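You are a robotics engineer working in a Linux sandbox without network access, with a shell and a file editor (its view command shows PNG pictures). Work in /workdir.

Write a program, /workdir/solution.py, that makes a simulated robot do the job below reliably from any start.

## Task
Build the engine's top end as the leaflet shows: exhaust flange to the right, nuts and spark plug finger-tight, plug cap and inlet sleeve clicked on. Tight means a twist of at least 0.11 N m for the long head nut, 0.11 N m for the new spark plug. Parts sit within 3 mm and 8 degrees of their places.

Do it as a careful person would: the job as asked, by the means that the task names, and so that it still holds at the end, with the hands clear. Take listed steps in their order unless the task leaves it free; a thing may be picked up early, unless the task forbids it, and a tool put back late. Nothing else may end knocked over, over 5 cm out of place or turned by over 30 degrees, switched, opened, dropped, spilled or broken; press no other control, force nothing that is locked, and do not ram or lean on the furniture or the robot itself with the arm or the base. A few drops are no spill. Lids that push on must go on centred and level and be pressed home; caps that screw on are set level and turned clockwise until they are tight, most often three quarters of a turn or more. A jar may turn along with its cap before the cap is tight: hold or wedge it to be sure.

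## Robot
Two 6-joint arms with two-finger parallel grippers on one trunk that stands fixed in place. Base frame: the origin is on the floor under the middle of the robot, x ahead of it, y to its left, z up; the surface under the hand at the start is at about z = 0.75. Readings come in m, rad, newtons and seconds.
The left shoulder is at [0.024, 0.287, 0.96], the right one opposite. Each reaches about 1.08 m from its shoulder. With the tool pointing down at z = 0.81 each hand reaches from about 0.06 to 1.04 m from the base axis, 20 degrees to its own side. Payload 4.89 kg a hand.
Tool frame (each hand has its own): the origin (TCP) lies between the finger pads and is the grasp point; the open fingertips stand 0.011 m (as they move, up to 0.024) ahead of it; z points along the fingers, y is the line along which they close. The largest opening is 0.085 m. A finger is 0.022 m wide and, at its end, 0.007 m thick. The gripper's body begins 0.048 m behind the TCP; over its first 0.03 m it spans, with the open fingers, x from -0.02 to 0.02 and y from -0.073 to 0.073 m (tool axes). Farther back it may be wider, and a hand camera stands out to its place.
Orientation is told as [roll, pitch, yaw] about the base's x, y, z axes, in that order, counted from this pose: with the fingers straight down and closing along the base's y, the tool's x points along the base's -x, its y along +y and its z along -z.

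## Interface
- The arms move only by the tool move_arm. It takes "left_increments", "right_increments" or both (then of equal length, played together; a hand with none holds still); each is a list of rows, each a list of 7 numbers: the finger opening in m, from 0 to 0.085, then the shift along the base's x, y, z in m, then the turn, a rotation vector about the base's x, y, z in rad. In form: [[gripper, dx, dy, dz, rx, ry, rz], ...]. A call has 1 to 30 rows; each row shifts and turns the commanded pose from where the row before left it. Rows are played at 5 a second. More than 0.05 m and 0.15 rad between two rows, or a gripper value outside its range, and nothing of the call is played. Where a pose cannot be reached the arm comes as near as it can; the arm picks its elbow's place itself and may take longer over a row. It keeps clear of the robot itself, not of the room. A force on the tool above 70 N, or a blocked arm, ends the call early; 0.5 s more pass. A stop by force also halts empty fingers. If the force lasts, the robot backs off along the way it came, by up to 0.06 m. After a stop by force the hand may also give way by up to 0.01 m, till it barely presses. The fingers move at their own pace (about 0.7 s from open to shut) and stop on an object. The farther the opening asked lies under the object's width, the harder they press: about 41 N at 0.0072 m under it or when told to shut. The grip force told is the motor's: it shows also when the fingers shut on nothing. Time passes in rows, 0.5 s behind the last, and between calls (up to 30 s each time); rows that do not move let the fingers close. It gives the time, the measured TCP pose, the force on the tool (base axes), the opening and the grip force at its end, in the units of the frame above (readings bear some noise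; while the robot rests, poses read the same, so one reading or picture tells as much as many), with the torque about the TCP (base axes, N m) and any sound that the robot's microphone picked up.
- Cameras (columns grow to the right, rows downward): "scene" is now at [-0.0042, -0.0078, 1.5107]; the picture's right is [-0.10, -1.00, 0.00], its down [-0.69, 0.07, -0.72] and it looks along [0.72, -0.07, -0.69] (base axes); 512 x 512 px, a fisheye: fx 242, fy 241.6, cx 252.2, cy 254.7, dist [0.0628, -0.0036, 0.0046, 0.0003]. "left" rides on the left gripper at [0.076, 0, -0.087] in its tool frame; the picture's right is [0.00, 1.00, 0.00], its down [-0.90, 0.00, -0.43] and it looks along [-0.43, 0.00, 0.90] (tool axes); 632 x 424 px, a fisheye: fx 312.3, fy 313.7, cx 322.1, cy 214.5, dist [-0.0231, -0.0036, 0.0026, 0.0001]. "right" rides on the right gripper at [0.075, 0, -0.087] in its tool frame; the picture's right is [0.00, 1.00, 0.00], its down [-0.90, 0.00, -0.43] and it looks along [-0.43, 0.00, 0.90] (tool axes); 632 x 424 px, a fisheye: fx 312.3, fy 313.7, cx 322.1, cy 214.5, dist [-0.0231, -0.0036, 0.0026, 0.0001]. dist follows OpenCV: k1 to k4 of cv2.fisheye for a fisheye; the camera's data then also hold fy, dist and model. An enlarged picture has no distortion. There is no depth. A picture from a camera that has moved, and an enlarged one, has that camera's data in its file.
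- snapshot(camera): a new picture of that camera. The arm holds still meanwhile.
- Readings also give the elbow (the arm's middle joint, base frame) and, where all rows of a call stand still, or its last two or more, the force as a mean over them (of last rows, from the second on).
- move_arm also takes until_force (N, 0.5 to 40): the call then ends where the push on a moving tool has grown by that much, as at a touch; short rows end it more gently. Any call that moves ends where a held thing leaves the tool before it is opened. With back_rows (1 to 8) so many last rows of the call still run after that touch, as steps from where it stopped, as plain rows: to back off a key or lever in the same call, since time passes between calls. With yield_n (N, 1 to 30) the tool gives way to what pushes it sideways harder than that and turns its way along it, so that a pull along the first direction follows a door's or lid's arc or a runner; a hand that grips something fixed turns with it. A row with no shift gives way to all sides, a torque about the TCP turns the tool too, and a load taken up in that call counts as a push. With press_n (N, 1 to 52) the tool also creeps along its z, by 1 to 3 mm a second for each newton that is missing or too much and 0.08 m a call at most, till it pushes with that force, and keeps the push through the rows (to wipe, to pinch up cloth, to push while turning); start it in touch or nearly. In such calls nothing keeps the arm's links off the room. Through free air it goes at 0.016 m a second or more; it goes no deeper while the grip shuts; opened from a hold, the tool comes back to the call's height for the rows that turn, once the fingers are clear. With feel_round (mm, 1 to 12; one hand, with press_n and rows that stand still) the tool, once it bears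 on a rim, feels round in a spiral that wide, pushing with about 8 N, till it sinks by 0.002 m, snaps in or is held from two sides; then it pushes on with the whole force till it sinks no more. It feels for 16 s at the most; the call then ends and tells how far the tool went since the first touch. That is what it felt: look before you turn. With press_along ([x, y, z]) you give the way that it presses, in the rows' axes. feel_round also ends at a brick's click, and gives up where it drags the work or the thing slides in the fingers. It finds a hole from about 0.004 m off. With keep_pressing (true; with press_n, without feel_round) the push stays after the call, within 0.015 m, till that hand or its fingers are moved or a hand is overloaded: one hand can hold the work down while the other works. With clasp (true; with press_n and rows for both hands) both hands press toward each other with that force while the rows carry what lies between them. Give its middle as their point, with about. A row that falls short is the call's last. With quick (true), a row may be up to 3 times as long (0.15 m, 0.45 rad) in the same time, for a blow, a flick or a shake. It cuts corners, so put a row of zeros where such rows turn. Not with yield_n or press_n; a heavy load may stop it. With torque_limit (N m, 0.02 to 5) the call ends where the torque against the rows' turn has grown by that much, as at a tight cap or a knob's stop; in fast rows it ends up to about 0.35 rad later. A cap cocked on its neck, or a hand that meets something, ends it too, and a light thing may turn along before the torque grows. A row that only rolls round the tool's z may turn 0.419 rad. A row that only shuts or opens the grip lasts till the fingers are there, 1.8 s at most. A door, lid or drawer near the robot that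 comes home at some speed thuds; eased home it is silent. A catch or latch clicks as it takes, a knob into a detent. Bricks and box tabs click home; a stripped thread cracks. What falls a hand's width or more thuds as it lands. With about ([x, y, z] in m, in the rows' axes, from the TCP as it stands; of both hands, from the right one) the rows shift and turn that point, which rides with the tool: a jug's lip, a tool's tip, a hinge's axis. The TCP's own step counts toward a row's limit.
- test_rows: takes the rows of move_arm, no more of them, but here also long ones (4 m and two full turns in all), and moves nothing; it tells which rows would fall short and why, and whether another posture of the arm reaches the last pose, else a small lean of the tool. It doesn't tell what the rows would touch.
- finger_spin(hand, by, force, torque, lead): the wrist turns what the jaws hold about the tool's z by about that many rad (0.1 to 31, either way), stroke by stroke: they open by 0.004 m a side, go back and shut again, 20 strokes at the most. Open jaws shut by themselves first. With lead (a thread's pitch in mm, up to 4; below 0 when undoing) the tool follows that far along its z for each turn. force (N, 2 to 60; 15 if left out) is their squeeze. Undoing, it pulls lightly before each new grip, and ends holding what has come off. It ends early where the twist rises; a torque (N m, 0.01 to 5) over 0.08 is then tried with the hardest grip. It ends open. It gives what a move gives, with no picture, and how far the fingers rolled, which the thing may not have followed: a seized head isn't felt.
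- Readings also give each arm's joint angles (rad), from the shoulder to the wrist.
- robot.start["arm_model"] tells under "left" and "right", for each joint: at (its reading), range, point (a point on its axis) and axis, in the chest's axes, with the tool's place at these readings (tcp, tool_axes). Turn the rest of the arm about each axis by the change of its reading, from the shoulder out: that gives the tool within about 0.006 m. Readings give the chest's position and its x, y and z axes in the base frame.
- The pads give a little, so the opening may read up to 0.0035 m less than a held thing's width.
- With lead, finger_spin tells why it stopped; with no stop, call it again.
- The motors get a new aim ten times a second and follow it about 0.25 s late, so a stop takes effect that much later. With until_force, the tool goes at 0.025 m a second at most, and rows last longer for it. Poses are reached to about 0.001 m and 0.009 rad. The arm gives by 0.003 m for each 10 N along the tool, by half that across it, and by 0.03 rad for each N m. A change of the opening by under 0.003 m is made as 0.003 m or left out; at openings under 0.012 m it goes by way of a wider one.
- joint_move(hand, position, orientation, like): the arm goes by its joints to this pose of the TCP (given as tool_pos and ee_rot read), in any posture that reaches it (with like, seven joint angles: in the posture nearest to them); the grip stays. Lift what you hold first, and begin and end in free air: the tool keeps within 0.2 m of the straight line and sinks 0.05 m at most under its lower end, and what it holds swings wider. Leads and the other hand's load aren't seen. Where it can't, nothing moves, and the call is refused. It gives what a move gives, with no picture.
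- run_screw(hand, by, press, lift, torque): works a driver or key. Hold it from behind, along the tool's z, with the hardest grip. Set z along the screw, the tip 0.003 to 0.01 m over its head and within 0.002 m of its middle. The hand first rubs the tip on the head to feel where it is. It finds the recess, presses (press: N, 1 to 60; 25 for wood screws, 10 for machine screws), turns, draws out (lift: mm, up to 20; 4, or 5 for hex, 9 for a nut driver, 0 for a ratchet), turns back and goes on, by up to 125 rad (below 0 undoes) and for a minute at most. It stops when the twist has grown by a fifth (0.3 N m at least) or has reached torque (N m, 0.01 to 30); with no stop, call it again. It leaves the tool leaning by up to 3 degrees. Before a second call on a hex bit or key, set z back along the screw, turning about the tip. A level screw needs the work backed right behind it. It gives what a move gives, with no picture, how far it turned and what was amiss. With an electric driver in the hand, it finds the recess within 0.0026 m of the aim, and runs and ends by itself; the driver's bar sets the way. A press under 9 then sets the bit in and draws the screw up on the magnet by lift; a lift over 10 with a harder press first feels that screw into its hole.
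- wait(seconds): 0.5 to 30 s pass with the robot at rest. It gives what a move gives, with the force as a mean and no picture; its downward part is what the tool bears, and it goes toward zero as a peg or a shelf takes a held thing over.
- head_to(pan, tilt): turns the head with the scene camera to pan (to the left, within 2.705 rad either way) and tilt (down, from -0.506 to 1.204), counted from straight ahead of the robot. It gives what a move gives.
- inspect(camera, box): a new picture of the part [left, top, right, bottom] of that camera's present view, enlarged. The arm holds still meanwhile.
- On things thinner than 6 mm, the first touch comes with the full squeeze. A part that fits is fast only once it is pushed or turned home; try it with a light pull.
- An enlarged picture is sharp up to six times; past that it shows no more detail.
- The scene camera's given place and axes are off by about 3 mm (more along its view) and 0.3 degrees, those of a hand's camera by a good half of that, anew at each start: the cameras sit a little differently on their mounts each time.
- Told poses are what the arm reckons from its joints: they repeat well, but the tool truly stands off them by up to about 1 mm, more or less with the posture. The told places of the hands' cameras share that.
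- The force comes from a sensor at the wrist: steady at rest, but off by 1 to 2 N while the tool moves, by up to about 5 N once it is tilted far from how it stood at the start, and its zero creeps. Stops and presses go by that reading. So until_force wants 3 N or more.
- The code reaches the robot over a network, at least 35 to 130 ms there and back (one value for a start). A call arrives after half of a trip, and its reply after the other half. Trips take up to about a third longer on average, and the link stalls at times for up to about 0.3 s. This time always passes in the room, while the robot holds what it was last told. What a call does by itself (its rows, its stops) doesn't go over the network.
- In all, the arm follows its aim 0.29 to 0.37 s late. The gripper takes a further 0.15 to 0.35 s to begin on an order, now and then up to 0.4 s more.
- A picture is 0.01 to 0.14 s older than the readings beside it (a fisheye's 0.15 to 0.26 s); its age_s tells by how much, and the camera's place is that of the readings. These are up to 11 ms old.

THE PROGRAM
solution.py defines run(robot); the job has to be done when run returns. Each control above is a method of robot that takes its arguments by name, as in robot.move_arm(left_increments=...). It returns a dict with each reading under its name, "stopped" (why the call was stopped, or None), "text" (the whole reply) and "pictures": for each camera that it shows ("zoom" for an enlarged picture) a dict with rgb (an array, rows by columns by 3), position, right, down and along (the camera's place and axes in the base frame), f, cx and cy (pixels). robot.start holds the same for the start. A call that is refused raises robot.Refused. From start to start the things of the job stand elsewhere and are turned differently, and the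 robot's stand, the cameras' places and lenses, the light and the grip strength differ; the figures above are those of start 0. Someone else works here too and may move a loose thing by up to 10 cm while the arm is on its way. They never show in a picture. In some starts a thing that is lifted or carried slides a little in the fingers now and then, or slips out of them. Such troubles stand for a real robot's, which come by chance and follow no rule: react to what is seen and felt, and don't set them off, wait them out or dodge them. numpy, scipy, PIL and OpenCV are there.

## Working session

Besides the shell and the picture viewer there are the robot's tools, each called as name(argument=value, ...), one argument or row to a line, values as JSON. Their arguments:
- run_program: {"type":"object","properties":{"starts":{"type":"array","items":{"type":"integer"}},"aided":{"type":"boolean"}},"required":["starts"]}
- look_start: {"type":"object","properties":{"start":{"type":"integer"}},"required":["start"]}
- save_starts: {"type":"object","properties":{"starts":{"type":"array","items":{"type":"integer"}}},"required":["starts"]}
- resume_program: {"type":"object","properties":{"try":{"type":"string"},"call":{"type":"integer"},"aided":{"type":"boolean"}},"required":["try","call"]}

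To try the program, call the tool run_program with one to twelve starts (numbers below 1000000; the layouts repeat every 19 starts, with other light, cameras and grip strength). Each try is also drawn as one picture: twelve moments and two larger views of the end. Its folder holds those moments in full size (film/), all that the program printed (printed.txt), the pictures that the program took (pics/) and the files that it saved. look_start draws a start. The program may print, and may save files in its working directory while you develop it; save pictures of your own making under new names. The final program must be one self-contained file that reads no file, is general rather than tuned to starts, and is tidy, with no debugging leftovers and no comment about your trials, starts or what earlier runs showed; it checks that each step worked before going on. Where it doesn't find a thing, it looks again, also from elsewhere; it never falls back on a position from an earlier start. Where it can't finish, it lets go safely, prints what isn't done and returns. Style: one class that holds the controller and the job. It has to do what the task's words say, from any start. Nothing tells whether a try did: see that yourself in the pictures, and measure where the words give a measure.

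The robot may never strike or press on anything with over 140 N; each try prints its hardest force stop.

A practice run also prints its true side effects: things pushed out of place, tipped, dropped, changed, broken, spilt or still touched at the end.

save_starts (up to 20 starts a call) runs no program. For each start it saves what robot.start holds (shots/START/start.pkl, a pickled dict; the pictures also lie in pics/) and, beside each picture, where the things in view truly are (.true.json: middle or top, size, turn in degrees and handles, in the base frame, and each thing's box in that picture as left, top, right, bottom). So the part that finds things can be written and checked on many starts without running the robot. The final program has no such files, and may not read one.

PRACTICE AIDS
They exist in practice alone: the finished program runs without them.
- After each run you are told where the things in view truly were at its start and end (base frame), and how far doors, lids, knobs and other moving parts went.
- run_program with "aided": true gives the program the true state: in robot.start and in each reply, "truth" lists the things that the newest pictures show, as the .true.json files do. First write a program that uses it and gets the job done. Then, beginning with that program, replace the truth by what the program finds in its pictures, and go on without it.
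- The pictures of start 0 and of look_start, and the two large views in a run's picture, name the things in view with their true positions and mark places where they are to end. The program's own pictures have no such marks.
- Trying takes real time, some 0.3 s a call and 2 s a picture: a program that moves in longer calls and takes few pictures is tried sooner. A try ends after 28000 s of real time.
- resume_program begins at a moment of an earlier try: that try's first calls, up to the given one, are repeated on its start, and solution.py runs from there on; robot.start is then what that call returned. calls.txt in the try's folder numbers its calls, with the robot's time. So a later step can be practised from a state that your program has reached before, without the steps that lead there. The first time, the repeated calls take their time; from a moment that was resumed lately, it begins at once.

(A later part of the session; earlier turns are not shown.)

```bash
cd /workdir; cat src/c1_kinds.py src/c2_find.py
```

```text
# ---------------------------------------------------------------- the parts, in millimetres
# A shape gives its edges as seen from an eye, tells which points lie inside it, and lists the
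# boxes (low corner, high corner, rounding) that it fills.

def square(half):
    return [(a * half, b * half) for a, b in QUARTERS]


def hexagon(flat):
    return [flat / np.cos(np.pi / 6) * heading(np.pi / 6 + k * np.pi / 3)[:2] for k in range(6)]


def stud_holes(radius, z, shade=0):
    return np.vstack([ring(radius, z, x, y, shade, 16) for x, y in square(32.5)])


def post(radius, low, high, x=0.0, y=0.0):
    return (x - radius, y - radius, low), (x + radius, y + radius, high), radius


def slab(half, low, high):
    return (-half, -half, low), (half, half, high), 10


def turned_shape(sections, bore=0.0, depth=np.inf, mouth=None):
    """Sections (top, radius, is a hexagon) stacked along z, bored from a mouth at the bottom to a depth."""
    tops = np.array([section[0] for section in sections], float)
    height = tops[-1]

    def edges(eye):
        found = [ring(radius, z) for radius, z in ((mouth or bore, 0), (bore, height)) if bore and z < depth]
        for low, (high, radius, six) in zip([0, *tops], sections):
            count = int(2 + (high - low) / 1.5)
            if six:
                found += [outline(hexagon(radius), z, count=5) for z in (low, high)]
                found += [line([*corner, low], [*corner, high], count=count) for corner in hexagon(radius)]
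            else:
                found += [ring(radius, z, count=int(20 + 2 * radius)) for z in (low, high)]
                found += [flanks(eye, radius, low, high, count=count)]
        return np.vstack(found)

    def inside(points):
        radius, six = np.array(sections, float)[np.minimum(np.searchsorted(tops, points[:, 2]), len(tops) - 1), 1:].T
        out = np.hypot(points[:, 0], points[:, 1])
        flat = abs(points @ np.transpose([heading(k * np.pi / 3) for k in range(3)])).max(1)
        return ((np.where(six, flat, out) < radius - 0.15) & (abs(points[:, 2] - height / 2) < height / 2 - 0.15)
                & ((out > bore + 0.15) | (points[:, 2] > depth) | (bore == 0)))

    return dict(edges=edges, inside=inside, solids=[post(radius * (1.155 if six else 1), low, high)
                                                    for low, (high, radius, six) in zip([0, *tops], sections)])


def polished(shape, cone):
    """A tube whose sides mirror their surroundings: from within cone of its axis only the nearer end shows."""
    def edges(eye):
        found = shape["edges"](eye)
        if abs(unit(eye)[2]) < np.cos(cone):
            return found
        return found[found[:, 2] == (found[:, 2].max() if eye[2] > 0 else 0)]

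    return {**shape, "edges": edges}


def gasket_shape(bore, hole):
    found = np.vstack([outline(square(45), 1.5, count=20, trim=12), ring(bore, 1.5, count=64), stud_holes(hole, 1.5)])
    return dict(edges=lambda eye: found, inside=lambda points: points[:, 2] < 0, solids=[slab(45, 0, 1.5)])


def barrel_shape():
    found = np.vstack([outline(square(45), 70, -1, 20, trim=12), ring(28.5, 69, shade=1, count=64), stud_holes(6.05, 70, 1)])
    return dict(edges=lambda eye: found, inside=lambda points: points[:, 2] < 0,
                solids=[slab(52, 0, 65), slab(45, 0, 70), ((40, -18, 15), (66, 18, 52), 0)])


def head_shape():
    fins = [(x, y, 16.5) for x in (-15, -7.5, 0, 7.5, 15) for y in (-33.5, 33.5)]
    fins += [(side * x, 0, 15.3) for x in (20, 27.3, 34.6, 42, 49.3) for side in (-1, 1)]
    found = np.vstack([outline(square(52), 12, count=20, trim=15), stud_holes(4.6, 15, 1), stud_holes(10.2, 15),
                       ring(7.4, 18, shade=1), ring(12.7, 18),
                       *[line([x + side * 1.2, y - half, 30], [x + side * 1.2, y + half, 30], count=3)
                         for x, y, half in fins for side in (-1, 1)]])
    middle, half = np.array([(x, y) for x, y, _ in fins]), np.array([(1.1, half) for _, _, half in fins])

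    def inside(points):
        return (points[:, 2] < 29.8) & (abs(points[:, None, :2] - middle) < half).all(-1).any(-1)

    groups = [((x - wide, y - long, 0), (x + wide, y + long, 30), 0) for side in (-1, 1)
              for x, y, wide, long in ((0, side * 33.5, 16.2, 16.5), (side * 34.65, 0, 15.85, 15.3))]
    return dict(edges=lambda eye: found, inside=inside, solids=[slab(52, 0, 11.5), *groups])


def engine_shape():
    fixed = np.vstack([outline([(77.8, 95.7), (-107.6, 95.7), (-107.6, -95.7), (77.8, -95.7)], 3.6, count=24),
                       outline(square(46), 48, -1, 16, trim=12), ring(25.65, 110, shade=-1, count=48),
                       ring(11.1, 53.4, -82, shade=1), ring(13.6, 53.4, -82), stud_holes(3, 153)])

    def inside(points):
        x, y, z = points.T
        return ((np.hypot(x, y) < 26) & (z < 109)) | ((abs(x) < 60) & (abs(y) < 50) & (z < 40)) | (
            (np.hypot(x + 82, y) < 17) & (z < 50))

    solids = [((-108, -96, 0), (78, 96, 3.6), 0), ((-57, -86, 0), (-34, 86, 17), 0), ((34, -86, 0), (57, 86, 17), 0),
              ((-102, -22, 0), (0, 22, 42), 0), ((-65, -55, 0), (65, 55, 36), 0), slab(46, 0, 48),
              post(13.6, 0, 53.4, -82), post(27.5, 0, 110), *[post(4, 0, 153, x, y) for x, y in square(32.5)]]
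    return dict(edges=lambda eye: np.vstack([fixed, *[flanks(eye, 3.95, low, high, x, y, shade) for x, y in square(32.5)
                                                     for low, high, shade in ((100, 135, 1), (141, 151, 0))]]),
                inside=inside, solids=solids)


# ---------------------------------------------------------------- grips

def pinch(point, width, yaw=0.0, lean=0.0, cant=0.0, cost=0.0):
    """A grip: the tool in the part's frame, with the middle of the fingertips at a point."""
    tips = downward(np.array(point) * MM, yaw, lean) @ frame(axes=turn([cant, 0, 0]))
    return SimpleNamespace(tool=tips @ frame([0, 0, -tip_reach(width * MM)]), width=width * MM, cost=cost + abs(lean) + abs(cant))


def top_grips(depth, width, yaws=(0.0,), x=0.0, y=0.0, leans=(0, -0.12, 0.12, -0.25, 0.25), cants=(0,), cost=0.0):
    """Grips from above whose lowest finger corner stands at the height depth."""
    return [pinch((x, y, depth + 11 * abs(np.sin(lean))), width, yaw, lean, cant, cost)
            for yaw, lean, cant in itertools.product(yaws, leans, cants)]


def side_grips(length, lies_at, *places):
    """Grips on a part that lies on its side. Those that lean towards its top can stand it up;
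    the others, and those on its two ends, serve to take it out of a tight place."""
    def depth(slant):
        return min(lies_at - 0.9 - 11 * abs(np.sin(slant)), 7)

    grips = []
    for rank, (along, width) in enumerate(places):
        grips += [pinch((-depth(slant), 0, along), width, np.pi, slant - np.pi / 2, cost=rank) for slant in (0.44, 0.52, 0.0, -0.3, -0.5)]
        grips += [pinch((-2, 0, along), width, np.pi, -np.pi / 2, cost=rank + 0.3)]
    for side, aside in itertools.product((-1, 1), (0, -6, 6)):
        grip = pinch((aside, 0, -depth(0)), length, cost=3 + abs(aside) / 20)
        grip.tool = frame([0, 0, length / 2 * MM], np.array([[0, 0, 1], [side, 0, 0], [0, side, 0]])) @ grip.tool
        grips.append(grip)
    return grips


def moved(grip, aside, deeper=0.0):
    """The grip with the tool shifted along its own x and z."""
    grip.tool = grip.tool @ frame(np.array([aside, 0, deeper]) * MM)
    return grip


def corner_grips(width, yaws=(0.0,), x=0.0):
    """Steep grips for a thin part that lies on the bench: only the corners of the pads get low enough beside it."""
    return [moved(pinch((x, 0, 0), width, yaw, lean, cost=cost), 11.8) for yaw in yaws for lean, cost in ((-0.8, 0), (-0.65, 0.6))]


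def web_grips(bore):
    """Grips on a gasket's web, with one finger in the bore."""
    inner = np.sqrt(bore ** 2 - 11 ** 2)
    return [grip for aside in (0, -3, 3) for grip in
            top_grips(-6, 45 - inner, SIDEWAYS, -(45 + inner) / 2, aside, (0,) if aside else (0, -0.15, 0.15),
                      (0, -0.11, 0.11, -0.2, 0.2), abs(aside) / 3)] + corner_grips(45 - bore, SIDEWAYS, -(45 + bore) / 2)


def rim_grips():
    """Grips across a washer, with the fingers mostly to one side of it. The steep ones suit a washer that leans."""
    return [moved(pinch((0, 0, 1.2), 19, 0, lean), aside, 4.2)
            for aside in (-7, 7) for lean in (0, -0.12, 0.12, -0.35, 0.35, -0.65, 0.65)] + corner_grips(19)


def wall_grips():
    return [grip for k in range(4) for grip in
            top_grips(61, 25.7, np.add(SIDEWAYS, k * np.pi / 2), *(39.15 * heading(k * np.pi / 2)[:2]))]


def kind(name, shape, grips, count=1, period=0.0, lies=None, reversible=False, squeeze=12.0, spare=4.0, pokes=(), hue=None):
    """A sort of part.

    It looks the same after a turn by period (0: any turn). If it can lie on its side, lies is the height
    of its axis, followed by where along it to grip and its width there, the best place first. A grip still
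    holds if taken higher by spare. pokes are ways to press on it with the fingertips. hue is a tone axis
    and the least amount by which the part outdoes steel along it.
    """
    low, high = np.min([s[0] for s in shape["solids"]], 0) * MM, np.max([s[1] for s in shape["solids"]], 0) * MM
    return SimpleNamespace(name=name, grips=grips, count=count, period=period, reversible=reversible, pokes=pokes, hue=hue,
                           side_grips=lies and side_grips(high[2] / MM, *lies), lies_at=lies and lies[0] * MM, squeeze=squeeze * MM,
                           spare=spare * MM, low=low, high=high, height=high[2], radius=np.hypot(high[0], high[2] / 2), **shape)


SIDEWAYS = (-np.pi / 2, np.pi / 2)
ENGINE = kind("engine", engine_shape(), [], period=2 * np.pi)
DOWEL = kind("hollow dowel", polished(turned_shape([(16, 5.6, False)], 4.4), 0.72),
             top_grips(2.5, 11.5, leans=(-0.45, -0.55)) + top_grips(5, 11.5, leans=[0], cost=1),
             2, lies=(5.75, (11, 11.5)), reversible=True)
FOOT_GASKET = kind("green foot gasket", gasket_shape(29.3, 6.2), web_grips(29.3), period=np.pi / 2, squeeze=3, spare=7,
                   pokes=[pinch((47, 0, 2), 0, 0, lean) for lean in (0.25, 0.35)], hue=(1, 0.13))
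BARREL = kind("cylinder barrel", barrel_shape(), wall_grips(), period=2 * np.pi)
FLANGE = kind("exhaust flange", turned_shape([(10.3, 13.5, False), (14.3, 17.9, False)]), [])
HEAD_GASKET = kind("copper head gasket", gasket_shape(28.8, 4.5), web_grips(28.8), period=np.pi / 2, squeeze=3, spare=7, hue=(0, 0.4))
HEAD = kind("cylinder head", head_shape(), top_grips(18, 32.4, SIDEWAYS, y=30) + top_grips(18, 30.6, (0, np.pi), x=31, cost=0.1),
            period=np.pi)
WASHER = kind("head washer", turned_shape([(2.4, 9.5, False)], 4.6), rim_grips(), 4, squeeze=3.5)
NUT = kind("long head nut", polished(turned_shape([(24, 6.5, True)], 4.2), 0.33), top_grips(14.5, 13, [np.pi / 2], leans=[0]),
           4, period=np.pi / 3, lies=(6.5, (12, 15)), reversible=True)
PLUG = kind("new spark plug", turned_shape([(12, 7, False), (17, 10, False), (27, 10.5, True), (59, 5.9, False), (66, 3, False)]),
            top_grips(31, 11.8, [np.pi / 2], leans=[0]), period=np.pi / 3, lies=(10.5, (42, 11.8), (21, 24)))
CAP = kind("red plug cap", turned_shape([(35, 10, False), (46, 5.5, False)], 6.3, 30), top_grips(14, 20), lies=(10, (20, 20)), squeeze=8,
           pokes=top_grips(46, 0, leans=(0, -0.06, 0.06)))
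SLEEVE = kind("inlet sleeve", turned_shape([(top, 18.4 if top < 13 else 17.3, False) for top in (2.7, 9, 12, 21.7, 28, 32)], 12.9, mouth=15.7),
              top_grips(13, 35), lies=(18.4, (16, 35)), squeeze=4, pokes=top_grips(32, 23, leans=(0, -0.06, 0.06)))
KINDS = [DOWEL, FOOT_GASKET, BARREL, HEAD_GASKET, HEAD, WASHER, NUT, PLUG, CAP, SLEEVE]

# The bench, the walls, the shelves and the holders that are fixed beside the engine, in its frame.
GASKET_RACK = (-144, 290, 0), (85, 378, 3)
WASHER_RAIL = (-143, -156, 0), (35, -142, 12)
PLUG_BLOCK = (-134, -361, 0), (-94, -321, 20)
BENCH = (-192, -660, -50), (410, 452, 0)
BOARDS = [GASKET_RACK, ((-143, -164, 0), (35, -134, 3)), ENGINE.solids[0][:2]]
HOLDERS = [*BOARDS[:2], ((-144, 308, 0), (85, 316, 12)), ((-144, 352, 0), (85, 360, 12)), WASHER_RAIL, PLUG_BLOCK]
WALLS = [((-600, -775, -750), (600, -675, 1500)), ((430, -700, -750), (530, 1200, 1500)), ((-35, 460, -750), (450, 1500, 1500))]


# ---------------------------------------------------------------- the leaflet

def step(sort, place, height, entry=153, let_go=None, free=None, yaw=0.0, finish="set", guide=ENGINE):
    """A part's seat in the engine's frame.

    Its bottom first meets its guide at the height entry. The hand goes no lower with it than let_go.
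    If it is to be screwed or clicked on, it first has to sink to the height free without force.
    """
    sunk = free or let_go or height
    return SimpleNamespace(kind=sort, pose=upright(np.array([*place, height]) * MM, yaw), finish=finish, guide=guide,
                           entry=(entry - height) * MM, let_go=((let_go or height) - height) * MM, free=(sunk - height) * MM,
                           beyond=(sunk - height if finish == "click" else 0 if let_go else 3) * MM)


MIDDLE, STUDS = (0, 0), square(32.5)
LEAFLET = [step(DOWEL, STUDS[1], 48), step(DOWEL, STUDS[3], 48),
           step(FOOT_GASKET, MIDDLE, 48, let_go=118),
           step(BARREL, MIDDLE, 49.5, yaw=-np.pi / 2),
           step(HEAD_GASKET, MIDDLE, 119.5, let_go=127.5),
           step(HEAD, MIDDLE, 121, let_go=131, yaw=np.pi / 2),
           *[step(WASHER, stud, 136, let_go=149.5) for stud in STUDS],
           *[step(NUT, STUDS[k], 138.4, free=150, finish="screw") for k in (0, 2, 1, 3)],
           step(PLUG, MIDDLE, 128, entry=139, free=136, finish="screw", guide=HEAD),
           step(CAP, MIDDLE, 168, entry=194, free=180, finish="click", guide=PLUG),
           step(SLEEVE, (-82, 0), 44, entry=53.4, free=50, finish="click")]


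def seat_for(sort):
    return next(seat for seat in LEAFLET if seat.kind is sort)


# ---------------------------------------------------------------- measuring parts

def middle_of(sort, pose):
    return carry(pose, [0, 0, sort.height / 2])


def solids(sort, pose):
    return [box(pose, *solid) for solid in sort.solids]


def is_large(sort):
    return sort.high[0] > 0.04


def is_lying(pose):
    return bool(abs(pose[2, 2]) < 0.7)


def is_upright(pose):
    return bool(pose[2, 2] >= 0.7)


def is_home(seat, pose):
    miss = (pose - seat.pose)[:3, 3]
    twist = wrap(yaw_of(pose) - yaw_of(seat.pose), seat.kind.period) if is_large(seat.kind) else 0
    return (np.linalg.norm(miss[:2]) < 2.5 * MM and abs(miss[2]) < (2.6 if seat.finish == "set" else 4) * MM
            and angle_between(pose[:3, 2], UP) < 0.09 and abs(twist) < 0.12)


def end_for_end(sort, pose):
    return pose @ frame([0, 0, sort.height], turn([np.pi, 0, 0]))


def likenesses(sort, pose):
    """The poses in which a part looks as it does in this one."""
    if is_lying(pose):
        return [pose, end_for_end(sort, pose)][:1 + sort.reversible]
    return [pose @ upright((0, 0, 0), yaw) for yaw in np.arange(0, 6.28, sort.period or np.pi / 12)]


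def quarter_turns(pose):
    return [pose @ upright((0, 0, 0), k * np.pi / 2) for k in range(4)]


def mistakable(sort, pose):
    """The poses of a part that a plan view hardly tells from this one."""
    if sort is WASHER and pose[2, 2] < 0.99:
        hinge, foot = unit(swing(UP, pose[:3, 2])), pose[:3, 3] - sort.high[0] * np.hypot(*pose[:2, 2]) * UP
        return [frame(foot + sort.high[0] * np.sin(tilt) * UP, turn(hinge * tilt)) for tilt in (0, 0.25, 0.5, 0.7)]
    return [pose, end_for_end(sort, pose)] if sort is SLEEVE else quarter_turns(pose)[:1 + (sort is HEAD)]


def load_balls(held):
    """A held part as balls in the tool frame."""
    low, high = held.kind.low, held.kind.high
    radius = min(0.012, (high - low).min() / 2)
    lines = [np.linspace(a + radius, b - radius, int((b - a) / 0.02) + 2) for a, b in zip(low, high)]
    points = carry(held.grip, list(itertools.product(*lines)))
    return np.column_stack([points, np.full(len(points), radius)])


def seen_edges(sort, pose, view, screens=()):
    """A part's edges, in its own frame, that neither itself, the fingers nor other boxes hide."""
    eye = carry(inverse(pose), view.pose[:3, 3])
    edges = sort.edges(eye / MM) * [MM, MM, MM, 1, 1, 1, 1]
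    edges = unhidden(edges, eye, lambda points: sort.inside(points / MM))
    return edges[~hidden(carry(pose, edges[:, :3]), view.pose[:3, 3], [*screens, *view.fingers])]


def nudged(pose, values, axes, pivot):
    """A pose shifted along and turned about the given axes, the turn being about pivot."""
    spin = turn(axes @ values[3:6])
    return frame(pivot + spin @ (pose[:3, 3] - pivot) + axes @ values[:3], spin @ pose[:3, :3])


def fit_part(sort, pose, views, spread, axes=np.eye(3), screens=()):
    """The pose of a part that suits the pictures best, and how well. spread: three shifts, three turns."""
    spread = np.array(spread, float)
    for share in (1, 0.6, 0.3):
        seen = [(view, seen_edges(sort, pose, view, screens)) for view in views]
        seen = [(view, edges[in_picture(view, carry(pose, edges[:, :3]))]) for view, edges in seen]
        seen = [(view, edges) for view, edges in seen if len(edges) > 12]
        if not seen:
            return pose, 0.0
        start, pivot = pose, middle_of(sort, pose)

        def scene(values):
            return [(view, placed(nudged(start, values, axes, pivot), edges)) for view, edges in seen]

        values, quality = fit_edges(scene, share * spread, (0.7, 0.5, 0.4), sweep=share > 0.5)
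        pose = nudged(start, values, axes, pivot)
    return pose, quality


def flange_side(pose, view):
    """A barrel's pose, turned by quarters to where a picture shows its exhaust flange, and by what margin."""
    shown = [(fit_part(FLANGE, way @ lying([52 * MM, 0, 34 * MM], 0), [view], [0.5 * MM] * 3 + [0] * 3, screens=solids(BARREL, way)[:2])[1], way)
             for way in quarter_turns(pose)]
    shown.sort(key=lambda side: -side[0])
    return shown[0][1], shown[0][0] - shown[1][0]


# ---------------------------------------------------------------- finding things on the bench
# A tone is a colour relative to the bench's blue: warmth, greenness and lightness, each with its
# tolerance. That holds under any light and for any camera. Wood half counts as bench, and glare as glossy.

TONE_AXES = np.array([[1, -0.5, 1 / 3], [0, 1, 1 / 3], [-1, -0.5, 1 / 3]], np.float32)
TONES = {"bench": ((0.02, 0, 0), (0.12, 0.05, 0.9)), "steel": ((0.35, 0, 0.15), (0.17, 0.05, 0.7)),
         "white": ((0.33, 0, 0.5), (0.2, 0.05, 0.35)), "dark": ((0.35, 0, -0.6), (0.14, 0.05, 0.4)),
         "brass": ((0.72, 0.17, 0), (0.3, 0.08, 0.9)), "orange": ((1.3, 0.12, 0), (0.5, 0.12, 0.8)),
         "copper": ((1.15, 0.01, 0), (0.4, 0.07, 0.8)), "red": ((1.25, -0.38, -0.3), (0.45, 0.15, 0.8)),
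         "green": ((0.27, 0.27, 0), (0.15, 0.09, 0.6)), "glossy": ((1.1, 0.02, 0), (0.45, 0.07, 0.8)),
         "wood": ((0.88, 0.09, 0), (0.25, 0.07, 0.7))}


def plan_of(view, centre, half, step):
    """A picture as a map of the bench round a point, with a layer for each tone and edge direction."""
    points = plan_grid(frame(centre), half, step)
    colours = sample(view, project(view, points))
    logs = np.log(colours + 0.04)
    tones = logs @ TONE_AXES
    cool = abs(tones[..., 0] - np.nanpercentile(tones[..., 0], 15)) < 0.1
    tones -= np.median(tones[cool], axis=0)
    layers = [np.exp(-0.5 * (((tones - mean) / spread) ** 2).sum(-1)) for mean, spread in TONES.values()]
    layers[0] = np.maximum(layers[0], 0.5 * layers[-1])
    layers[-2] = np.maximum(layers[-2], 0.8 * (colours[..., 0] > 0.96))
    across, along = (cv2.Sobel(logs, cv2.CV_32F, *order, scale=0.25) for order in ((0, 1), (1, 0)))
    for angle in np.arange(8) * np.pi / 8:
        square_on, sideways = (np.linalg.norm(across * np.cos(a) + along * np.sin(a), axis=-1) for a in (angle + np.pi / 2, angle))
        layers.append(cv2.dilate(np.nan_to_num(np.tanh(np.maximum(square_on - sideways, 0) / 0.3)), np.ones((2, 2))))
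    layers = np.nan_to_num(np.array(layers, np.float32))
    layers[:, [0, -1]] = layers[:, :, [0, -1]] = 0
    return SimpleNamespace(layers=layers, origin=points[0, 0], step=step, eye=view.pose[:3, 3], centre=centre, half=half)


def blank_out(plan, boxes):
    """Wipe from a plan what the boxes hide."""
    points = plan_grid(frame(plan.centre), plan.half, 2 * MM)
    clear = ~hidden(points.reshape(-1, 3), plan.eye, boxes).reshape(points.shape[:2])
    plan.layers *= cv2.resize(clear.astype(np.float32), plan.layers.shape[1:])


def template(sort, pose, yaws, **spots):
    """How a thing looks from above in a pose over the origin: its edges, and spots (mm) of each tone."""
    view = SimpleNamespace(pose=frame([0, 0, 2]), fingers=[])
    edges = placed(pose, seen_edges(sort, pose, view))
    edges = edges[abs(edges[:, 5]) < 0.5]
    return SimpleNamespace(kind=sort, pose=pose, yaws=np.array(yaws), edges=edges[::1 + len(edges) // 90],
                           spots=[(list(TONES).index(tone), carry(pose, at[:, :3] * MM)) for tone, at in spots.items()])


def layer_values(plan, layers, points, places, yaw):
    """A plan's values under a template's points, for each place of the template."""
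    enlarged = (plan.eye[2] - plan.origin[2]) / (plan.eye[2] - plan.origin[2] - points[:, 2:])
    at = places[:, None, :2] + (points @ turn(UP * yaw).T)[:, :2] - plan.eye[:2]
    cells = np.clip(np.rint((plan.eye[:2] + at * enlarged - plan.origin[:2]) / plan.step), 0, plan.layers.shape[1] - 1).astype(int)
    return plan.layers[layers, cells[..., 0], cells[..., 1]]


def tone_match(plan, pattern, places, yaw):
    shares = [layer_values(plan, layer, points, places, yaw).mean(1) for layer, points in pattern.spots]
    return np.prod(shares, axis=0) ** (1 / len(shares))


def edge_match(plan, pattern, places, yaw):
    directions = np.rint((np.arctan2(pattern.edges[:, 4], pattern.edges[:, 3]) + yaw) * 8 / np.pi).astype(int) % 8
    return layer_values(plan, len(TONES) + directions, pattern.edges[:, :3], places, yaw).mean(1)


def matches(plan, pattern, reach, count):
    """The best poses of a template within reach of the plan's centre, with their scores."""
    def scores(places, yaws):
        return np.array([tone_match(plan, pattern, places, yaw) * edge_match(plan, pattern, places, yaw) for yaw in yaws])

    places = plan_grid(frame(plan.centre), reach, plan.step * (1 if len(pattern.yaws) == 1 else 2)).reshape(-1, 3)
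    layer, points = pattern.spots[0]
    hue = np.max([layer_values(plan, layer, points[::2], places, yaw).mean(1) for yaw in pattern.yaws[::9]], axis=0)
    best = np.argsort(-hue)[:30000 // len(pattern.yaws[::3])]
    places = places[best[hue[best] > 0.15]]
    rough, found = scores(places, pattern.yaws[::3]).max(0), []
    while len(found) < count and rough.max(initial=0) > 0.08:
        seed = places[rough.argmax()]
        rough[np.linalg.norm(places - seed, axis=1) < 0.8 * pattern.kind.radius] = 0
        near = plan_grid(frame(seed), 3 * plan.step, plan.step).reshape(-1, 3)
        fine = scores(near, pattern.yaws)
        yaw, place = np.unravel_index(fine.argmax(), fine.shape)
        found.append((float(fine.max()), upright(near[place], pattern.yaws[yaw]) @ pattern.pose))
    return sorted(found, key=lambda match: -match[0])


def degrees(start, stop, step):
    return np.radians(np.arange(start, stop, step))


def stripes(x, ys, low, high, count=4):
    """Spots along z on the upper side of a part that lies down."""
    return np.vstack([line([x, side * y, low], [x, side * y, high], count=count) for y in ys for side in (-1, 1)])


def standing(sort, rest=0, holder=None, usual=True, fair=0.36, **spots):
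    """The template of an upright part, on the bench or at a height in its holder. A match counts from the score fair."""
    yaws = degrees(0, np.degrees(sort.period) - 1, 2.5) if sort.period else [0.0]
    return SimpleNamespace(**vars(template(sort, frame(rest * MM * UP), yaws, **spots)), holder=holder, usual=usual, fair=fair)


def laid(sort, usual=True, fair=0.36, **spots):
    """The template of a part on its side, with the bench all round it."""
    out, length = sort.high[0] / MM + 3.5, sort.height / MM
    rim = np.vstack([stripes(0, [out], 0, length), *[line([0, -3, z], [0, 3, z], count=3) for z in (-4.5, length + 4.5)]])
    pattern = template(sort, lying([-sort.height / 2, 0, sort.lies_at], 0), degrees(0, 180 if sort.reversible else 360, 4), **spots, bench=rim)
    return SimpleNamespace(**vars(pattern), holder=None, usual=usual, fair=fair)


def propped(tilt, side):
    """The template of a washer that leans on one side of its rail."""
    pose = frame(WASHER.high[0] * np.sin(tilt) * UP, turn([-side * tilt, 0, 0]))
    middle = np.mean(WASHER_RAIL, axis=0)[1] + 14 * side
    beside = (WASHER_RAIL[0][0], middle - 3, 0), (WASHER_RAIL[1][0], middle + 3, 3)
    return SimpleNamespace(**vars(template(WASHER, pose, [0.0], steel=ring(7, 2.4, count=12))), holder=beside, usual=False, fair=0.4)


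def sheet_shape():
    found = line([0, 212, 0], [0, -212, 0], count=40), line([0, -212, 0], [120, -212, 0]), line([120, 212, 0], [0, 212, 0])
    return dict(edges=lambda eye: np.vstack(found), inside=lambda points: points[:, 2] < -9, solids=[((0, -212, -8), (304, 212, 2), 0)])


SHEET = kind("leaflet", sheet_shape(), [])
SHEET_LOOK = template(SHEET, frame(axes=turn([0, -np.radians(61), 0])), degrees(-21, 22, 1.5),
                      white=np.vstack([line([x, -200, 0], [x, 200, 0], count=20) for x in (12, 70)]),
                      bench=np.vstack([line([-12, -230, 0], [-12, 230, 0]), *[line([0, y, 0], [30, y, 0], count=4) for y in (-230, 230)]]))
ENGINE_LOOK = template(ENGINE, frame(), degrees(-12, 13, 2),
                       orange=np.vstack([line([-95, side * 30, 4], [-95, side * 88, 4], count=6) for side in (-1, 1)]
                                        + [line([-20, side * 80, 4], [20, side * 80, 4], count=4) for side in (-1, 1)]),
                       steel=ring(15, 110, count=6))
WEBS = np.vstack([ring(37, 1.5, count=3, arc=(a - 0.5, a + 0.5)) for a in degrees(0, 360, 90)])
PART_LOOKS = [
    standing(FOOT_GASKET, 12, GASKET_RACK, green=WEBS),
    standing(HEAD_GASKET, 12, GASKET_RACK, glossy=WEBS),
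    standing(BARREL, fair=0.45, white=WEBS + [0, 0, 68.5, 0, 0, 0, 0], copper=line([64, -8, 49], [64, 8, 49], count=4)),
    standing(HEAD, steel=ring(42, 15, count=16), bench=ring(72, 12, count=16)),
    standing(FOOT_GASKET, usual=False, green=WEBS),
    standing(HEAD_GASKET, usual=False, glossy=WEBS, bench=ring(20, count=8)),
    standing(WASHER, 12, WASHER_RAIL, white=ring(7, 2.4, count=12), wood=ring(1.5, count=4)),
    standing(PLUG, 6, PLUG_BLOCK, white=ring(4.5, 59, count=12), steel=ring(8.5, 27, count=12)),
    laid(CAP, red=np.vstack([stripes(7, [3, 7.5], 1, 34), stripes(4, [3], 37, 45, 2)])),
    standing(CAP, fair=0.4, red=np.vstack([ring(3, 46, count=4), ring(8, 35, count=12)]), bench=ring(15, 35, count=12)),
    laid(PLUG, white=stripes(5, [2], 29, 57), dark=stripes(6, [2, 4], 2, 11, 2)),
    standing(PLUG, usual=False, white=ring(4.5, 59, count=12), steel=ring(8.5, 27, count=12), bench=ring(17, 22, count=12)),
    standing(SLEEVE, dark=ring(15.5, 32, count=16), bench=ring(24, 25, count=16)),
    laid(SLEEVE, usual=False, dark=stripes(13, [3, 8, 13], 11, 20)),
    laid(NUT, brass=stripes(4, [2, 5.5], 1, 23)),
    standing(NUT, fair=0.28, brass=np.vstack([ring(5.6, 24, count=12), ring(2, 24, count=4)]), bench=ring(12, 20, count=12)),
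    standing(WASHER, usual=False, fair=0.4, steel=ring(7, 2.4, count=12), bench=np.vstack([ring(2, count=6), ring(13, count=8)])),
    *[propped(tilt, side) for tilt in (0.25, 0.65) for side in (-1, 1)],
    standing(DOWEL, fair=0.52, steel=ring(5, 16, count=12), bench=ring(8.5, 14, count=12)),
    laid(DOWEL, usual=False, fair=0.45, steel=stripes(5, [1, 4], 1, 15))]


def hue_share(sort, pose, engine, view):
    """How much of a gasket on the engine has its colour, judged against the top of the piston."""
    def tones(points):
        return (np.log(sample(view, project(view, points[None])) + 0.04) @ TONE_AXES)[0, :, sort.hue[0]]

    webs = carry(pose, WEBS[:, :3] * MM)
    webs = webs[in_picture(view, webs) & ~hidden(webs, view.pose[:3, 3], [*view.fingers, *solids(ENGINE, engine)[7:]])]
    steel = np.median(tones(carry(engine, ring(8, 110, count=8)[:, :3] * MM)))
    return float(np.mean(tones(webs) - steel > sort.hue[1])) if len(webs) else 0.0


def sighting(sort, pose, eye, pattern=None, score=1.1):
    """A loose part as last seen; a score over 1 is a fair match."""
    return SimpleNamespace(kind=sort, pose=pose, eye=eye, pattern=pattern, score=score, views=[])


def distinct(parts):
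    """Sighted parts without those that are a larger or clearer one seen again or mistaken."""
    kept = []
    for part in sorted(parts, key=lambda part: -min(part.score, 1.6 + 0.05 * part.score) * part.kind.radius ** 0.3):
        middle = middle_of(part.kind, part.pose)
        core = carry(part.pose, [[0, 0, share * part.kind.height] for share in (0.25, 0.5, 0.75)])
        if is_large(part.kind):
            core = middle + ring(0.025, count=8)[:, :3]
        for other in kept:
            boxes = solids(other.kind, other.pose)
            same = other.kind is part.kind and np.linalg.norm((middle_of(other.kind, other.pose) - middle)[:2]) < part.kind.high[0]
            if same or box_distances(core, boxes).min() < 2 * MM or hidden(middle[None], part.eye, boxes)[0]:
                break
        else:
            kept.append(part)
    return kept
```

```bash
cd /workdir; cat src/d_control.py src/e1_station.py src/e2_survey.py
```

```text
class TopEndBuilder:
    """Drives the two arms and does the job."""

    def __init__(self, robot):
        self.robot = robot
        self.reading = robot.start
        self.arms = {hand: self.read_arm(hand) for hand in HANDS}
        self.engine = self.sheet = None
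        self.fixtures = []
        self.loose = []
        self.fitted = []
        self.mishaps = []
        self.last_seen = None
        self.delivered = self.snapped = False

    # ------------------------------------------------------------ readings and arm geometry

    def read_arm(self, hand):
        model = self.reading["arm_model"][hand]
        point, across = np.array(model["point"]), np.array(model["axis"][1])
        wrist = point[5] + np.array(model["axis"][5]) * ((point[6] - point[5]) @ model["axis"][5])
        picture = self.reading["pictures"][hand]
        view = make_view(picture)
        return SimpleNamespace(
            base=point[0] + self.reading["chest position"], side=(point[0] - point[5]) @ across,
            upper=np.linalg.norm(np.cross(point[3] - point[0], across)),
            fore=np.linalg.norm(np.cross(point[4] - point[3], across)),
            knuckle=np.linalg.norm(wrist - point[5]), length=np.linalg.norm(wrist - model["tcp"]),
            aim=self.tool(hand), opening=WIDE_OPEN, span=0.0, held=None, engine=None,
            lens=view, mount=inverse(self.tool(hand)) @ view.pose, correction=frame())

    def tool(self, hand):
        axes = Rotation.from_euler("xyz", self.reading[hand + "_ee_rot"]).as_matrix() @ np.diag([-1.0, 1.0, -1.0])
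        return frame(self.reading[hand + "_tool_pos"], axes)

    def gap(self, hand):
        return self.reading[hand + "_finger_gap"]

    def force(self, hand):
        return np.array(self.reading[hand + "_force"])

    def is_squeezing(self, hand):
        return self.reading[hand + "_finger_force"] > 0.8

    def wrist_axes(self, hand, position, along):
        """The wrist's middle, the elbow's axis and the axis about which the tool swings."""
        arm = self.arms[hand]
        wrist = position - arm.length * along
        out = wrist[:2] - arm.base[:2]
        bearing = np.arctan2(out[1], out[0]) + np.arcsin(np.clip(arm.side / np.linalg.norm(out), -1, 1))
        across = heading(bearing + np.pi / 2)
        return wrist, across, unit(np.cross(along, across))

    def roll(self, hand, pose):
        """The turn of the last joint at a tool pose."""
        _, _, hinge = self.wrist_axes(hand, pose[:3, 3], pose[:3, 2])
        return float(np.arctan2(-pose[:3, 1] @ hinge, -pose[:3, 0] @ hinge))

    def rolled(self, hand, position, along, roll):
        """The tool pose with this place, direction and turn of the last joint."""
        _, _, hinge = self.wrist_axes(hand, position, along)
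        x = turn(-along * roll) @ -hinge
        return frame(position, np.column_stack([x, np.cross(along, x), along]))

    def spare_reach(self, hand, pose):
        """How much farther the arm could stretch at a tool pose."""
        arm = self.arms[hand]
        wrist, across, hinge = self.wrist_axes(hand, pose[:3, 3], pose[:3, 2])
        return arm.upper + arm.fore - np.linalg.norm(wrist - arm.knuckle * hinge + arm.side * across - arm.base)

    def pulled_in(self, hand, pose, spare=0.015):
        """The pose, shifted towards the arm's base as far as it takes to reach it."""
        inward = unit((self.arms[hand].base - pose[:3, 3]) * [1, 1, 0])
        for _ in range(60):
            if self.spare_reach(hand, pose) >= spare:
                break
            pose = shifted(pose, 5 * MM * inward)
        return pose

    def arm_balls(self, hand, pose):
        """Wrist and forearm as balls in the base frame; None where the pose is out of reach."""
        arm = self.arms[hand]
        wrist, across, hinge = self.wrist_axes(hand, pose[:3, 3], pose[:3, 2])
        knuckle = wrist - arm.knuckle * hinge
        end = knuckle + arm.side * across
        span = np.linalg.norm(end - arm.base)
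        awkward = pose[2, 2] > -0.25 or abs(pose[:3, 2] @ across) > 0.9 or pose[:3, 2] @ np.cross(across, UP) < -0.62
        if awkward or not 0.2 < span < arm.upper + arm.fore - 0.003 or abs(self.roll(hand, pose)) > ROLL_LIMIT:
            return None
        reach = (end - arm.base) / span
        foot = (span ** 2 + arm.upper ** 2 - arm.fore ** 2) / (2 * span)
        elbow = arm.base + foot * reach + np.sqrt(arm.upper ** 2 - foot ** 2) * np.cross(reach, across)
        return np.array([[*wrist, 0.058], [*knuckle, 0.07], [*(knuckle + end) / 2, 0.06],
                         *[[*(end + share * (elbow - end)), 0.075] for share in (0, 0.15, 0.3, 0.5, 0.75, 1)]])

    def room(self, hand, pose, boxes, opening=None, load=None):
        """How far arm, hand and load (balls in the tool frame) keep from the boxes; -1 if out of reach."""
        limbs = self.arm_balls(hand, pose)
        if limbs is None:
            return -1.0
        balls = hand_balls(self.arms[hand].opening if opening is None else opening)
        if load is not None:
            balls = np.vstack([balls, load])
        return clearance(np.vstack([limbs, np.column_stack([carry(pose, balls[:, :3]), balls[:, 3]])]), boxes)

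    # ------------------------------------------------------------ moving

    def play(self, hand, poses, **options):
        """Play tool poses as rows. Gives the reason if the arm was stopped early."""
        arm = self.arms[hand]
        for first in range(0, len(poses), 30):
            chain = [arm.aim, *poses[first:first + 30]]
            rows = [[arm.opening, *(b[:3, 3] - a[:3, 3]).tolist(), *turn_between(a[:3, :3], b[:3, :3]).tolist()]
                    for a, b in zip(chain, chain[1:])]
            self.reading = self.robot.move_arm(**{hand + "_increments": rows}, **options)
            arm.aim = chain[-1]
            self.snapped |= bool(re.search("heard:.*(snap|click)", self.reading["text"]))
            if self.reading["stopped"] or "press_n" in options:
                arm.aim = self.tool(hand)
            if self.reading["stopped"]:
                return self.reading["stopped"]
        return None

    def path(self, hand, start, goal, pace=0.04):
        """Poses along a straight line, eased at both ends, with the last joint inside its range."""
        tip = swing(start[:3, 2], goal[:3, 2])
        first, last = self.roll(hand, start), self.roll(hand, goal)
        shift = goal[:3, 3] - start[:3, 3]
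        count = int(max(1, 1.5 * np.linalg.norm(shift) / pace, 1.5 * (np.linalg.norm(tip) + abs(last - first)) / 0.14))
        while True:
            shares = np.linspace(0, 1, count + 2)[1:]
            poses = [self.rolled(hand, start[:3, 3] + s * shift, turn(s * tip) @ start[:3, 2], first + s * (last - first))
                     for s in shares ** 2 * (3 - 2 * shares)]
            if all(np.linalg.norm(turn_between(a[:3, :3], b[:3, :3])) < 0.148 for a, b in zip([start, *poses], poses)):
                return poses
            count += 1 + count // 8

    def glide(self, hand, *goals, pace=0.04):
        """Go through the goals in straight lines and come to rest."""
        arm = self.arms[hand]
        poses = [arm.aim]
        for goal in goals:
            poses += self.path(hand, poses[-1], goal, pace)
        for _ in range(3):
            stopped = self.play(hand, poses[1:] + [poses[-1]])
            if stopped is None:
                return self.arrive(hand)
            if "left the tool" not in stopped or (arm.held is not None and not self.is_holding(hand)):
                break
            poses = [arm.aim, *poses[np.argmin([np.linalg.norm(pose - arm.aim) for pose in poses]):]]
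        raise Setback(f"the {hand} arm {stopped}")

    def arrive(self, hand):
        """After a free move: give way if the hand bears on something, else take up what it has fallen short."""
        arm, push = self.arms[hand], self.force(hand)
        if np.linalg.norm(push) > PRESSING:
            self.play(hand, [shifted(arm.aim, (0.5 * MM * push + 5 * MM * unit(push)) * k / 4) for k in (1, 2, 3, 4, 4)])
            arm.aim = self.tool(hand)
            raise Setback(f"the {hand} hand has come up against something")
        if np.linalg.norm((self.tool(hand) - arm.aim)[:3, 3]) > 1.5 * MM and np.linalg.norm(push) < 3:
            arm.aim = frame(self.tool(hand)[:3, 3], arm.aim[:3, :3])

    def route(self, hand, goal):
        """Stops on the lowest way to a goal that keeps clear of everything, or None."""
        arm = self.arms[hand]
        start, boxes = arm.aim, self.obstacles()
        load = None if arm.held is None else load_balls(arm.held)
        ends = [(pose[:3, 3], self.room(hand, pose, boxes, load=load)) for pose in (start, goal)]
        if ends[1][1] < -1.5 * MM:
            return None

        def surplus(pose):
            if np.allclose(pose, start, atol=0.008):
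                return 0.0
            wanted = min(0.02, *[max(room, -0.01) + 0.3 * np.linalg.norm(pose[:3, 3] - at) for at, room in ends])
            room = self.room(hand, pose, boxes, load=load)
            return room - wanted if room > min(2 * MM, *[room for _, room in ends]) - 2 * MM else -1.0

        best, lowest = (-0.03, None), min(start[2, 3], goal[2, 3])
        for height, spare, late in itertools.product(lowest + np.arange(0, 0.33, 0.025), (0.015, 0.09), (False, True)):
            raised = [self.pulled_in(hand, shifted(pose, (height - pose[2, 3]) * UP), spare) if height > pose[2, 3] + 0.003 else pose
                      for pose in (start, goal)]
            if late:
                raised.insert(1, self.pulled_in(hand, frame((raised[0] + raised[1])[:3, 3] / 2 - [0.08, 0, 0], start[:3, :3]), spare))
            stops = [pose for pose, before in zip([*raised, goal], [start, *raised]) if pose is not before]
            worst = np.inf
            for pose in (pose for a, b in zip([start, *stops], stops) for pose in self.path(hand, a, b, 0.02)):
                worst = min(worst, surplus(pose))
                if worst < best[0]:
                    break
            if worst > -0.002:
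                return stops
            if worst > best[0]:
                best = worst, stops
        return best[1]

    def travel(self, hand, goal):
        stops = self.route(hand, goal)
        if stops is None:
            raise Setback(f"no clear way for the {hand} hand")
        self.glide(hand, *stops, pace=0.045 if self.arms[hand].held is None else 0.03)

    def settle(self, hand, goal):
        """Reach a pose closely. The arm ignores very small steps, so each correction comes from above."""
        arm = self.arms[hand]
        self.glide(hand, goal, pace=0.015)
        for _ in range(3):
            miss = goal[:3, 3] - self.tool(hand)[:3, 3]
            twist = turn_between(self.tool(hand)[:3, :3], goal[:3, :3])
            if np.linalg.norm(miss[:2]) < 0.3 * MM and abs(miss[2]) < 0.6 * MM and np.linalg.norm(twist) < 0.005:
                return
            arm.aim = frame(goal[:3, 3] - 0.8 * miss, turn(-0.8 * twist) @ goal[:3, :3])
            self.play(hand, [shifted(goal, 3 * MM * UP), goal, goal])

    def feel(self, hand, by, force, step=2 * MM):
        """Shift the tool until the push on it grows by force. Tells whether it was stopped."""
        start, count = self.arms[hand].aim, int(np.ceil(np.linalg.norm(by) / step))
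        return self.play(hand, [shifted(start, np.asarray(by) * k / count) for k in range(1, count + 1)], until_force=force) is not None

    def set_jaws(self, hand, opening):
        arm = self.arms[hand]
        arm.opening = float(np.clip(opening, 0, WIDE_OPEN))
        for _ in range(3):
            if self.play(hand, [arm.aim] * 3) is None:
                break

    def parking(self, hand):
        return downward([0.42, 0.8 * self.arms[hand].base[1], BENCH_HEIGHT + 0.33], np.pi)

    def is_parked(self, hand):
        return np.allclose(self.arms[hand].aim, self.parking(hand), atol=0.01)

    def park(self, hand):
        if not self.is_parked(hand):
            self.travel(hand, self.parking(hand))

    def take_over(self, hand):
        """Clear the bench for one hand by parking the other."""
        self.park(HANDS[1 - HANDS.index(hand)])

    # ------------------------------------------------------------ taking pictures

    def camera(self, hand, pose):
        """The hand's camera as it would be at a tool pose."""
        arm = self.arms[hand]
        return SimpleNamespace(**{**vars(arm.lens), "pose": pose @ arm.mount @ arm.correction})

    def look(self, hand, point, radius):
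        """An enlarged picture of the surroundings of a point, from where the hand stands."""
        arm, tool = self.arms[hand], self.tool(hand)
        lens = self.camera(hand, tool)
        middle = project(lens, point)
        half = max(lens.focal[0] * np.arctan(radius / np.linalg.norm(point - lens.pose[:3, 3])), 45)
        size = np.array(lens.image.shape[1::-1])
        low = np.clip(middle - half, 0, size - 60)
        high = np.clip(middle + half, low + 60, size)
        view = make_view(self.robot.inspect(camera=hand, box=[int(v) for v in (*low, *high)])["pictures"]["zoom"])
        told = frame(view.pose[:3, 3], (tool @ arm.mount)[:3, :3])
        view.lens, view.tool = told @ arm.correction, told @ inverse(arm.mount)
        view.pose = view.lens @ inverse(told) @ view.pose
        view.fingers = finger_boxes(view.tool, self.gap(hand))
        return view

    def viewpoint(self, hand, point, distance, slant=0.15, side=None):
        """A tool pose from which the camera sees a point freely, about slant off the vertical.

        side is the wished heading from the point to the camera.
        """
        arm, boxes = self.arms[hand], self.obstacles()
        tall = [b for b in boxes if box_distances(point[None], [b])[0, 0] > 0.02]
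        wish = yaw_of(arm.aim) if side is None else side
        options = itertools.product(wish + np.radians([0, 30, -30, 60, -60, 90, -90, 135, -135, 180]),
                                    slant + np.array([0, 0.2, 0.4]), (0, -0.25, 0.25, 0.5), (1, 1.3))
        costs = lambda o: abs(o[0] - wish) * (0.15 if side is None else 0.6) + 2 * (o[1] - slant) + abs(o[2]) + o[3]
        for yaw, off, lean, farther in sorted(options, key=costs):
            if not -0.02 < off - lean < 0.56:
                continue
            eye = point + distance * farther * (np.cos(off) * UP + np.sin(off) * heading(yaw))
            pose = downward((0, 0, 0), yaw, lean)
            pose = shifted(pose, eye - (pose @ arm.mount)[:3, 3])
            sight = point + np.outer(np.linspace(0.05, 1, 20), eye - point)
            if self.room(hand, pose, boxes) > 0.015 and box_distances(sight, tall).min() > 0.008:
                return pose
        return None

    def look_from_above(self, hand, point, radius, distance, slant=0.15, side=None):
        pose = self.viewpoint(hand, point, distance, slant, side)
        if pose is None:
            return None
        self.take_over(hand)
        self.travel(hand, pose)
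        return self.look(hand, point, radius)

    # ------------------------------------------------------------ the bench and the engine

    def obstacles(self, but=None):
        """Everything that a hand has to keep clear of, as boxes; the first is the bench."""
        parts = [part for part in self.loose + self.fitted if part is not getattr(but, "was", but)]
        return [*self.fixtures, *solids(ENGINE, self.engine), *[b for part in parts for b in solids(part.kind, part.pose)]]

    def find_station(self):
        """Find the engine and the leaflet with the head's camera, and map the workplace round them."""
        for pan, tilt in [(None, None), (0, 0.75), (0.3, 0.75), (-0.3, 0.75), (0, 0.55)]:
            if pan is not None:
                for hand in HANDS:
                    self.glide(hand, self.parking(hand))
                self.robot.head_to(pan=pan, tilt=tilt)
            view = make_view(self.robot.snapshot(camera="scene")["pictures"]["scene"])
            engines = matches(plan_of(view, np.array([0.8, 0, BENCH_HEIGHT]), 0.6, 4 * MM), ENGINE_LOOK, 0.4, 4)
            if not engines or engines[0][0] < 0.27:
                continue
            engine = engines[0][1]
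            sheets = matches(plan_of(view, carry(engine, [0.22, 0, 0]), 0.6, 4 * MM), SHEET_LOOK, 0.22, 4)
            if sheets and sheets[0][0] > 0.18:
                self.sheet = shifted(sheets[0][1], -engine[:3, 3])
                return self.move_map(engine)
        raise Unfinished("the engine and its leaflet are not in sight")

    def move_map(self, engine):
        self.engine = engine
        self.fixtures = [box(engine, *corners) for corners in [BENCH, *HOLDERS, *WALLS]] + solids(SHEET, shifted(self.sheet, engine[:3, 3]))

    def vantage(self, hand, roll):
        """A tool pose over the engine with this turn of the wrist, drawn back until it is clear."""
        for back in np.arange(0, 0.1, 0.01):
            pose = self.pulled_in(hand, self.rolled(hand, carry(self.engine, [-back, 0, 0.225]), -UP, roll))
            if self.room(hand, pose, self.obstacles()) > 0.025:
                break
        return pose

    def calibrate(self, hand):
        """Measure the engine and the mount of the hand's camera together.

        Views of the engine at several turns of the wrist give the camera's tilt, and a view of
        the fingers gives its place.
        """
        arm = self.arms[hand]
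        self.take_over(hand)
        arm.opening = 0.055
        views = []
        for roll in (-2.1, 0, 2.1):
            self.travel(hand, self.vantage(hand, roll))
            views.append(self.look(hand, carry(self.engine, [-0.01, 0, 0.09]), 0.125))
        fingers = self.look(hand, self.tool(hand)[:3, 3], 0.048)
        strips = placed(fingers.tool, finger_edges(self.gap(hand)))
        found = matches(plan_of(views[1], self.engine[:3, 3], 0.2, 1.5 * MM), ENGINE_LOOK, 0.03, 1)
        engine, correction = found[0][1] if found else self.engine, frame()
        for reaches in ((8, 5, 3, 2), (3, 3, 2, 1.5, 1, 0.7, 0.5, 0.5)):
            rough = reaches[0] > 3
            seen = [seen_edges(ENGINE, engine, view) for view in views]
            seen = [edges[edges[:, 2] < 5 * MM] if rough else edges for edges in seen]

            def changed(values):
                return correction @ frame(values[:3], turn(values[3:6])), nudged(engine, values[6:12], np.eye(3), engine[:3, 3])

            def scene(values):
                mount, pose = changed(values)
                pairs = [(view, placed(shifted(pose, offset), edges))
                         for view, edges, offset in zip(views, seen, values[12:].reshape(-1, 3))]
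                return [(remounted(view, mount), edges) for view, edges in pairs + [(fingers, strips)] * (not rough)]

            spread = [0.002] * 3 + [0.005] * 3 + [0.005] * 3 + [0.001, 0.001, 0.01] + [1e-6 if rough else 0.001] * 3 * len(views)
            values, quality = fit_edges(scene, spread, reaches, sweep=False)
            correction, engine = changed(values)
        arm.correction = arm.correction @ correction
        arm.engine = upright(carry(engine, [0, 0, 0.12]) - 0.12 * UP, yaw_of(engine))
        return quality

    # ------------------------------------------------------------ keeping track of the loose parts

    def parts_of(self, sort):
        return [part for part in self.loose if part.kind is sort]

    def still_loose(self, sort):
        return sort.count - sum(part.kind is sort for part in self.fitted)

    def rested(self, pattern, pose, eye):
        """A sighted pose, raised along the line of sight onto what lies under it; None if it cannot be there."""
        middle = middle_of(pattern.kind, pose)
        under = (middle * [1, 1, 0] + (self.engine[2, 3] + MM) * UP)[None]
        if pattern.holder:
            return pose if box_distances(under, [box(self.engine, *pattern.holder)])[0, 0] < 2 * MM else None
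        bases = self.fixtures + solids(ENGINE, self.engine)
        on_rack = is_large(pattern.kind) and box_distances(under, [box(self.engine, *GASKET_RACK)])[0, 0] < 2 * MM
        if box_distances(under - 2 * MM * UP, bases[:1])[0, 0] > 0 or (on_rack and pattern.kind.height < 5 * MM):
            return None
        level = max([b[0][2] + b[2][2] - self.engine[2, 3] for b, gap in zip(bases, box_distances(under, bases)[0]) if gap < 0], default=0)
        return shifted(pose, (eye - middle) * level / (eye - middle)[2]) if level < 5 * MM else None

    def screens(self, view, large):
        """The boxes that may hide a large or a small part in a picture."""
        parts = self.fitted + [part for part in self.loose if is_large(part.kind) and not large]
        return (self.fixtures[1 + len(HOLDERS):] + solids(ENGINE, self.engine)[1:] + view.fingers
                + [b for part in parts for b in solids(part.kind, part.pose)])

    def take_stock(self, view, centre, reach, sought=(), lenience=1.0):
        """Bring the list of loose parts up to date with a picture. The kinds sought may lie any way."""
        eye, centre = view.pose[:3, 3], np.array([*centre[:2], self.engine[2, 3]])
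        for large in (True, False):
            screens, seen = self.screens(view, large), []
            plan = plan_of(view, centre, reach + (0.08 if large else 0.04), (2 if large else 0.8) * MM)
            blank_out(plan, screens)

            def in_plain_sight(part, margin):
                middle = middle_of(part.kind, part.pose)
                rim = middle + ring(margin * part.kind.radius, count=8)[:, :3]
                return (is_large(part.kind) == large and abs(middle - centre)[:2].max() < reach + 0.01 * (1 - margin)
                        and in_picture(view, rim).all() and not hidden(rim, eye, screens).any())

            for pattern in PART_LOOKS:
                sort = pattern.kind
                wanted = pattern.usual or sort in sought or any(part.pattern is pattern for part in self.loose)
                if not wanted or not self.still_loose(sort) or is_large(sort) != large:
                    continue
                for score, pose in matches(plan, pattern, reach, self.still_loose(sort) + 1):
                    part = sighting(sort, self.rested(pattern, pose, eye), eye, pattern, score / pattern.fair)
                    if part.score > (lenience if sort in sought else 1) and part.pose is not None and in_plain_sight(part, 0.5):
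                        seen.append(part)
            self.loose = distinct(seen + [part for part in self.loose if not in_plain_sight(part, 1.3)])

    def hands_for(self, point):
        """The hands, the one on the point's side first."""
        return HANDS if point[1] > 0.04 else HANDS[::-1]

    def survey(self, sought, near, effort):
        """Look over the bench, beginning near a point, until all parts of the kinds sought are known.

        With more effort the views come from other sides and fainter matches count.
        """
        aims = carry(self.engine, [(x - 0.02 * effort, y + 0.05 * (effort % 2), 0) for x in (-0.08, 0.1 + 0.04 * effort)
                                   for y in (0.33, 0.17, -0.06, -0.26, -0.46)]).tolist()
        aims += [[*near[:2], self.engine[2, 3]]] * (len(sought) == 1)
        while aims and any(sum(part.score > 1 for part in self.parts_of(sort)) < self.still_loose(sort) for sort in sought):
            aims.sort(key=lambda aim: np.linalg.norm(np.subtract(aim, near)) + 0.2 * ((aim[1] > 0.04) != (near[1] > 0.04)))
            near = np.array(aims.pop(0))
            for hand in self.hands_for(near):
                self.arms[hand].opening = WIDE_OPEN
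                view = self.look_from_above(hand, near, 0.17, 0.35, 0.22, np.pi + [0, 0, 1.3, -1.3][effort % 4])
                if view is not None:
                    self.take_stock(view, near, 0.14, sought if effort else (), 0.75 if effort > 1 else 1)
                    break
```

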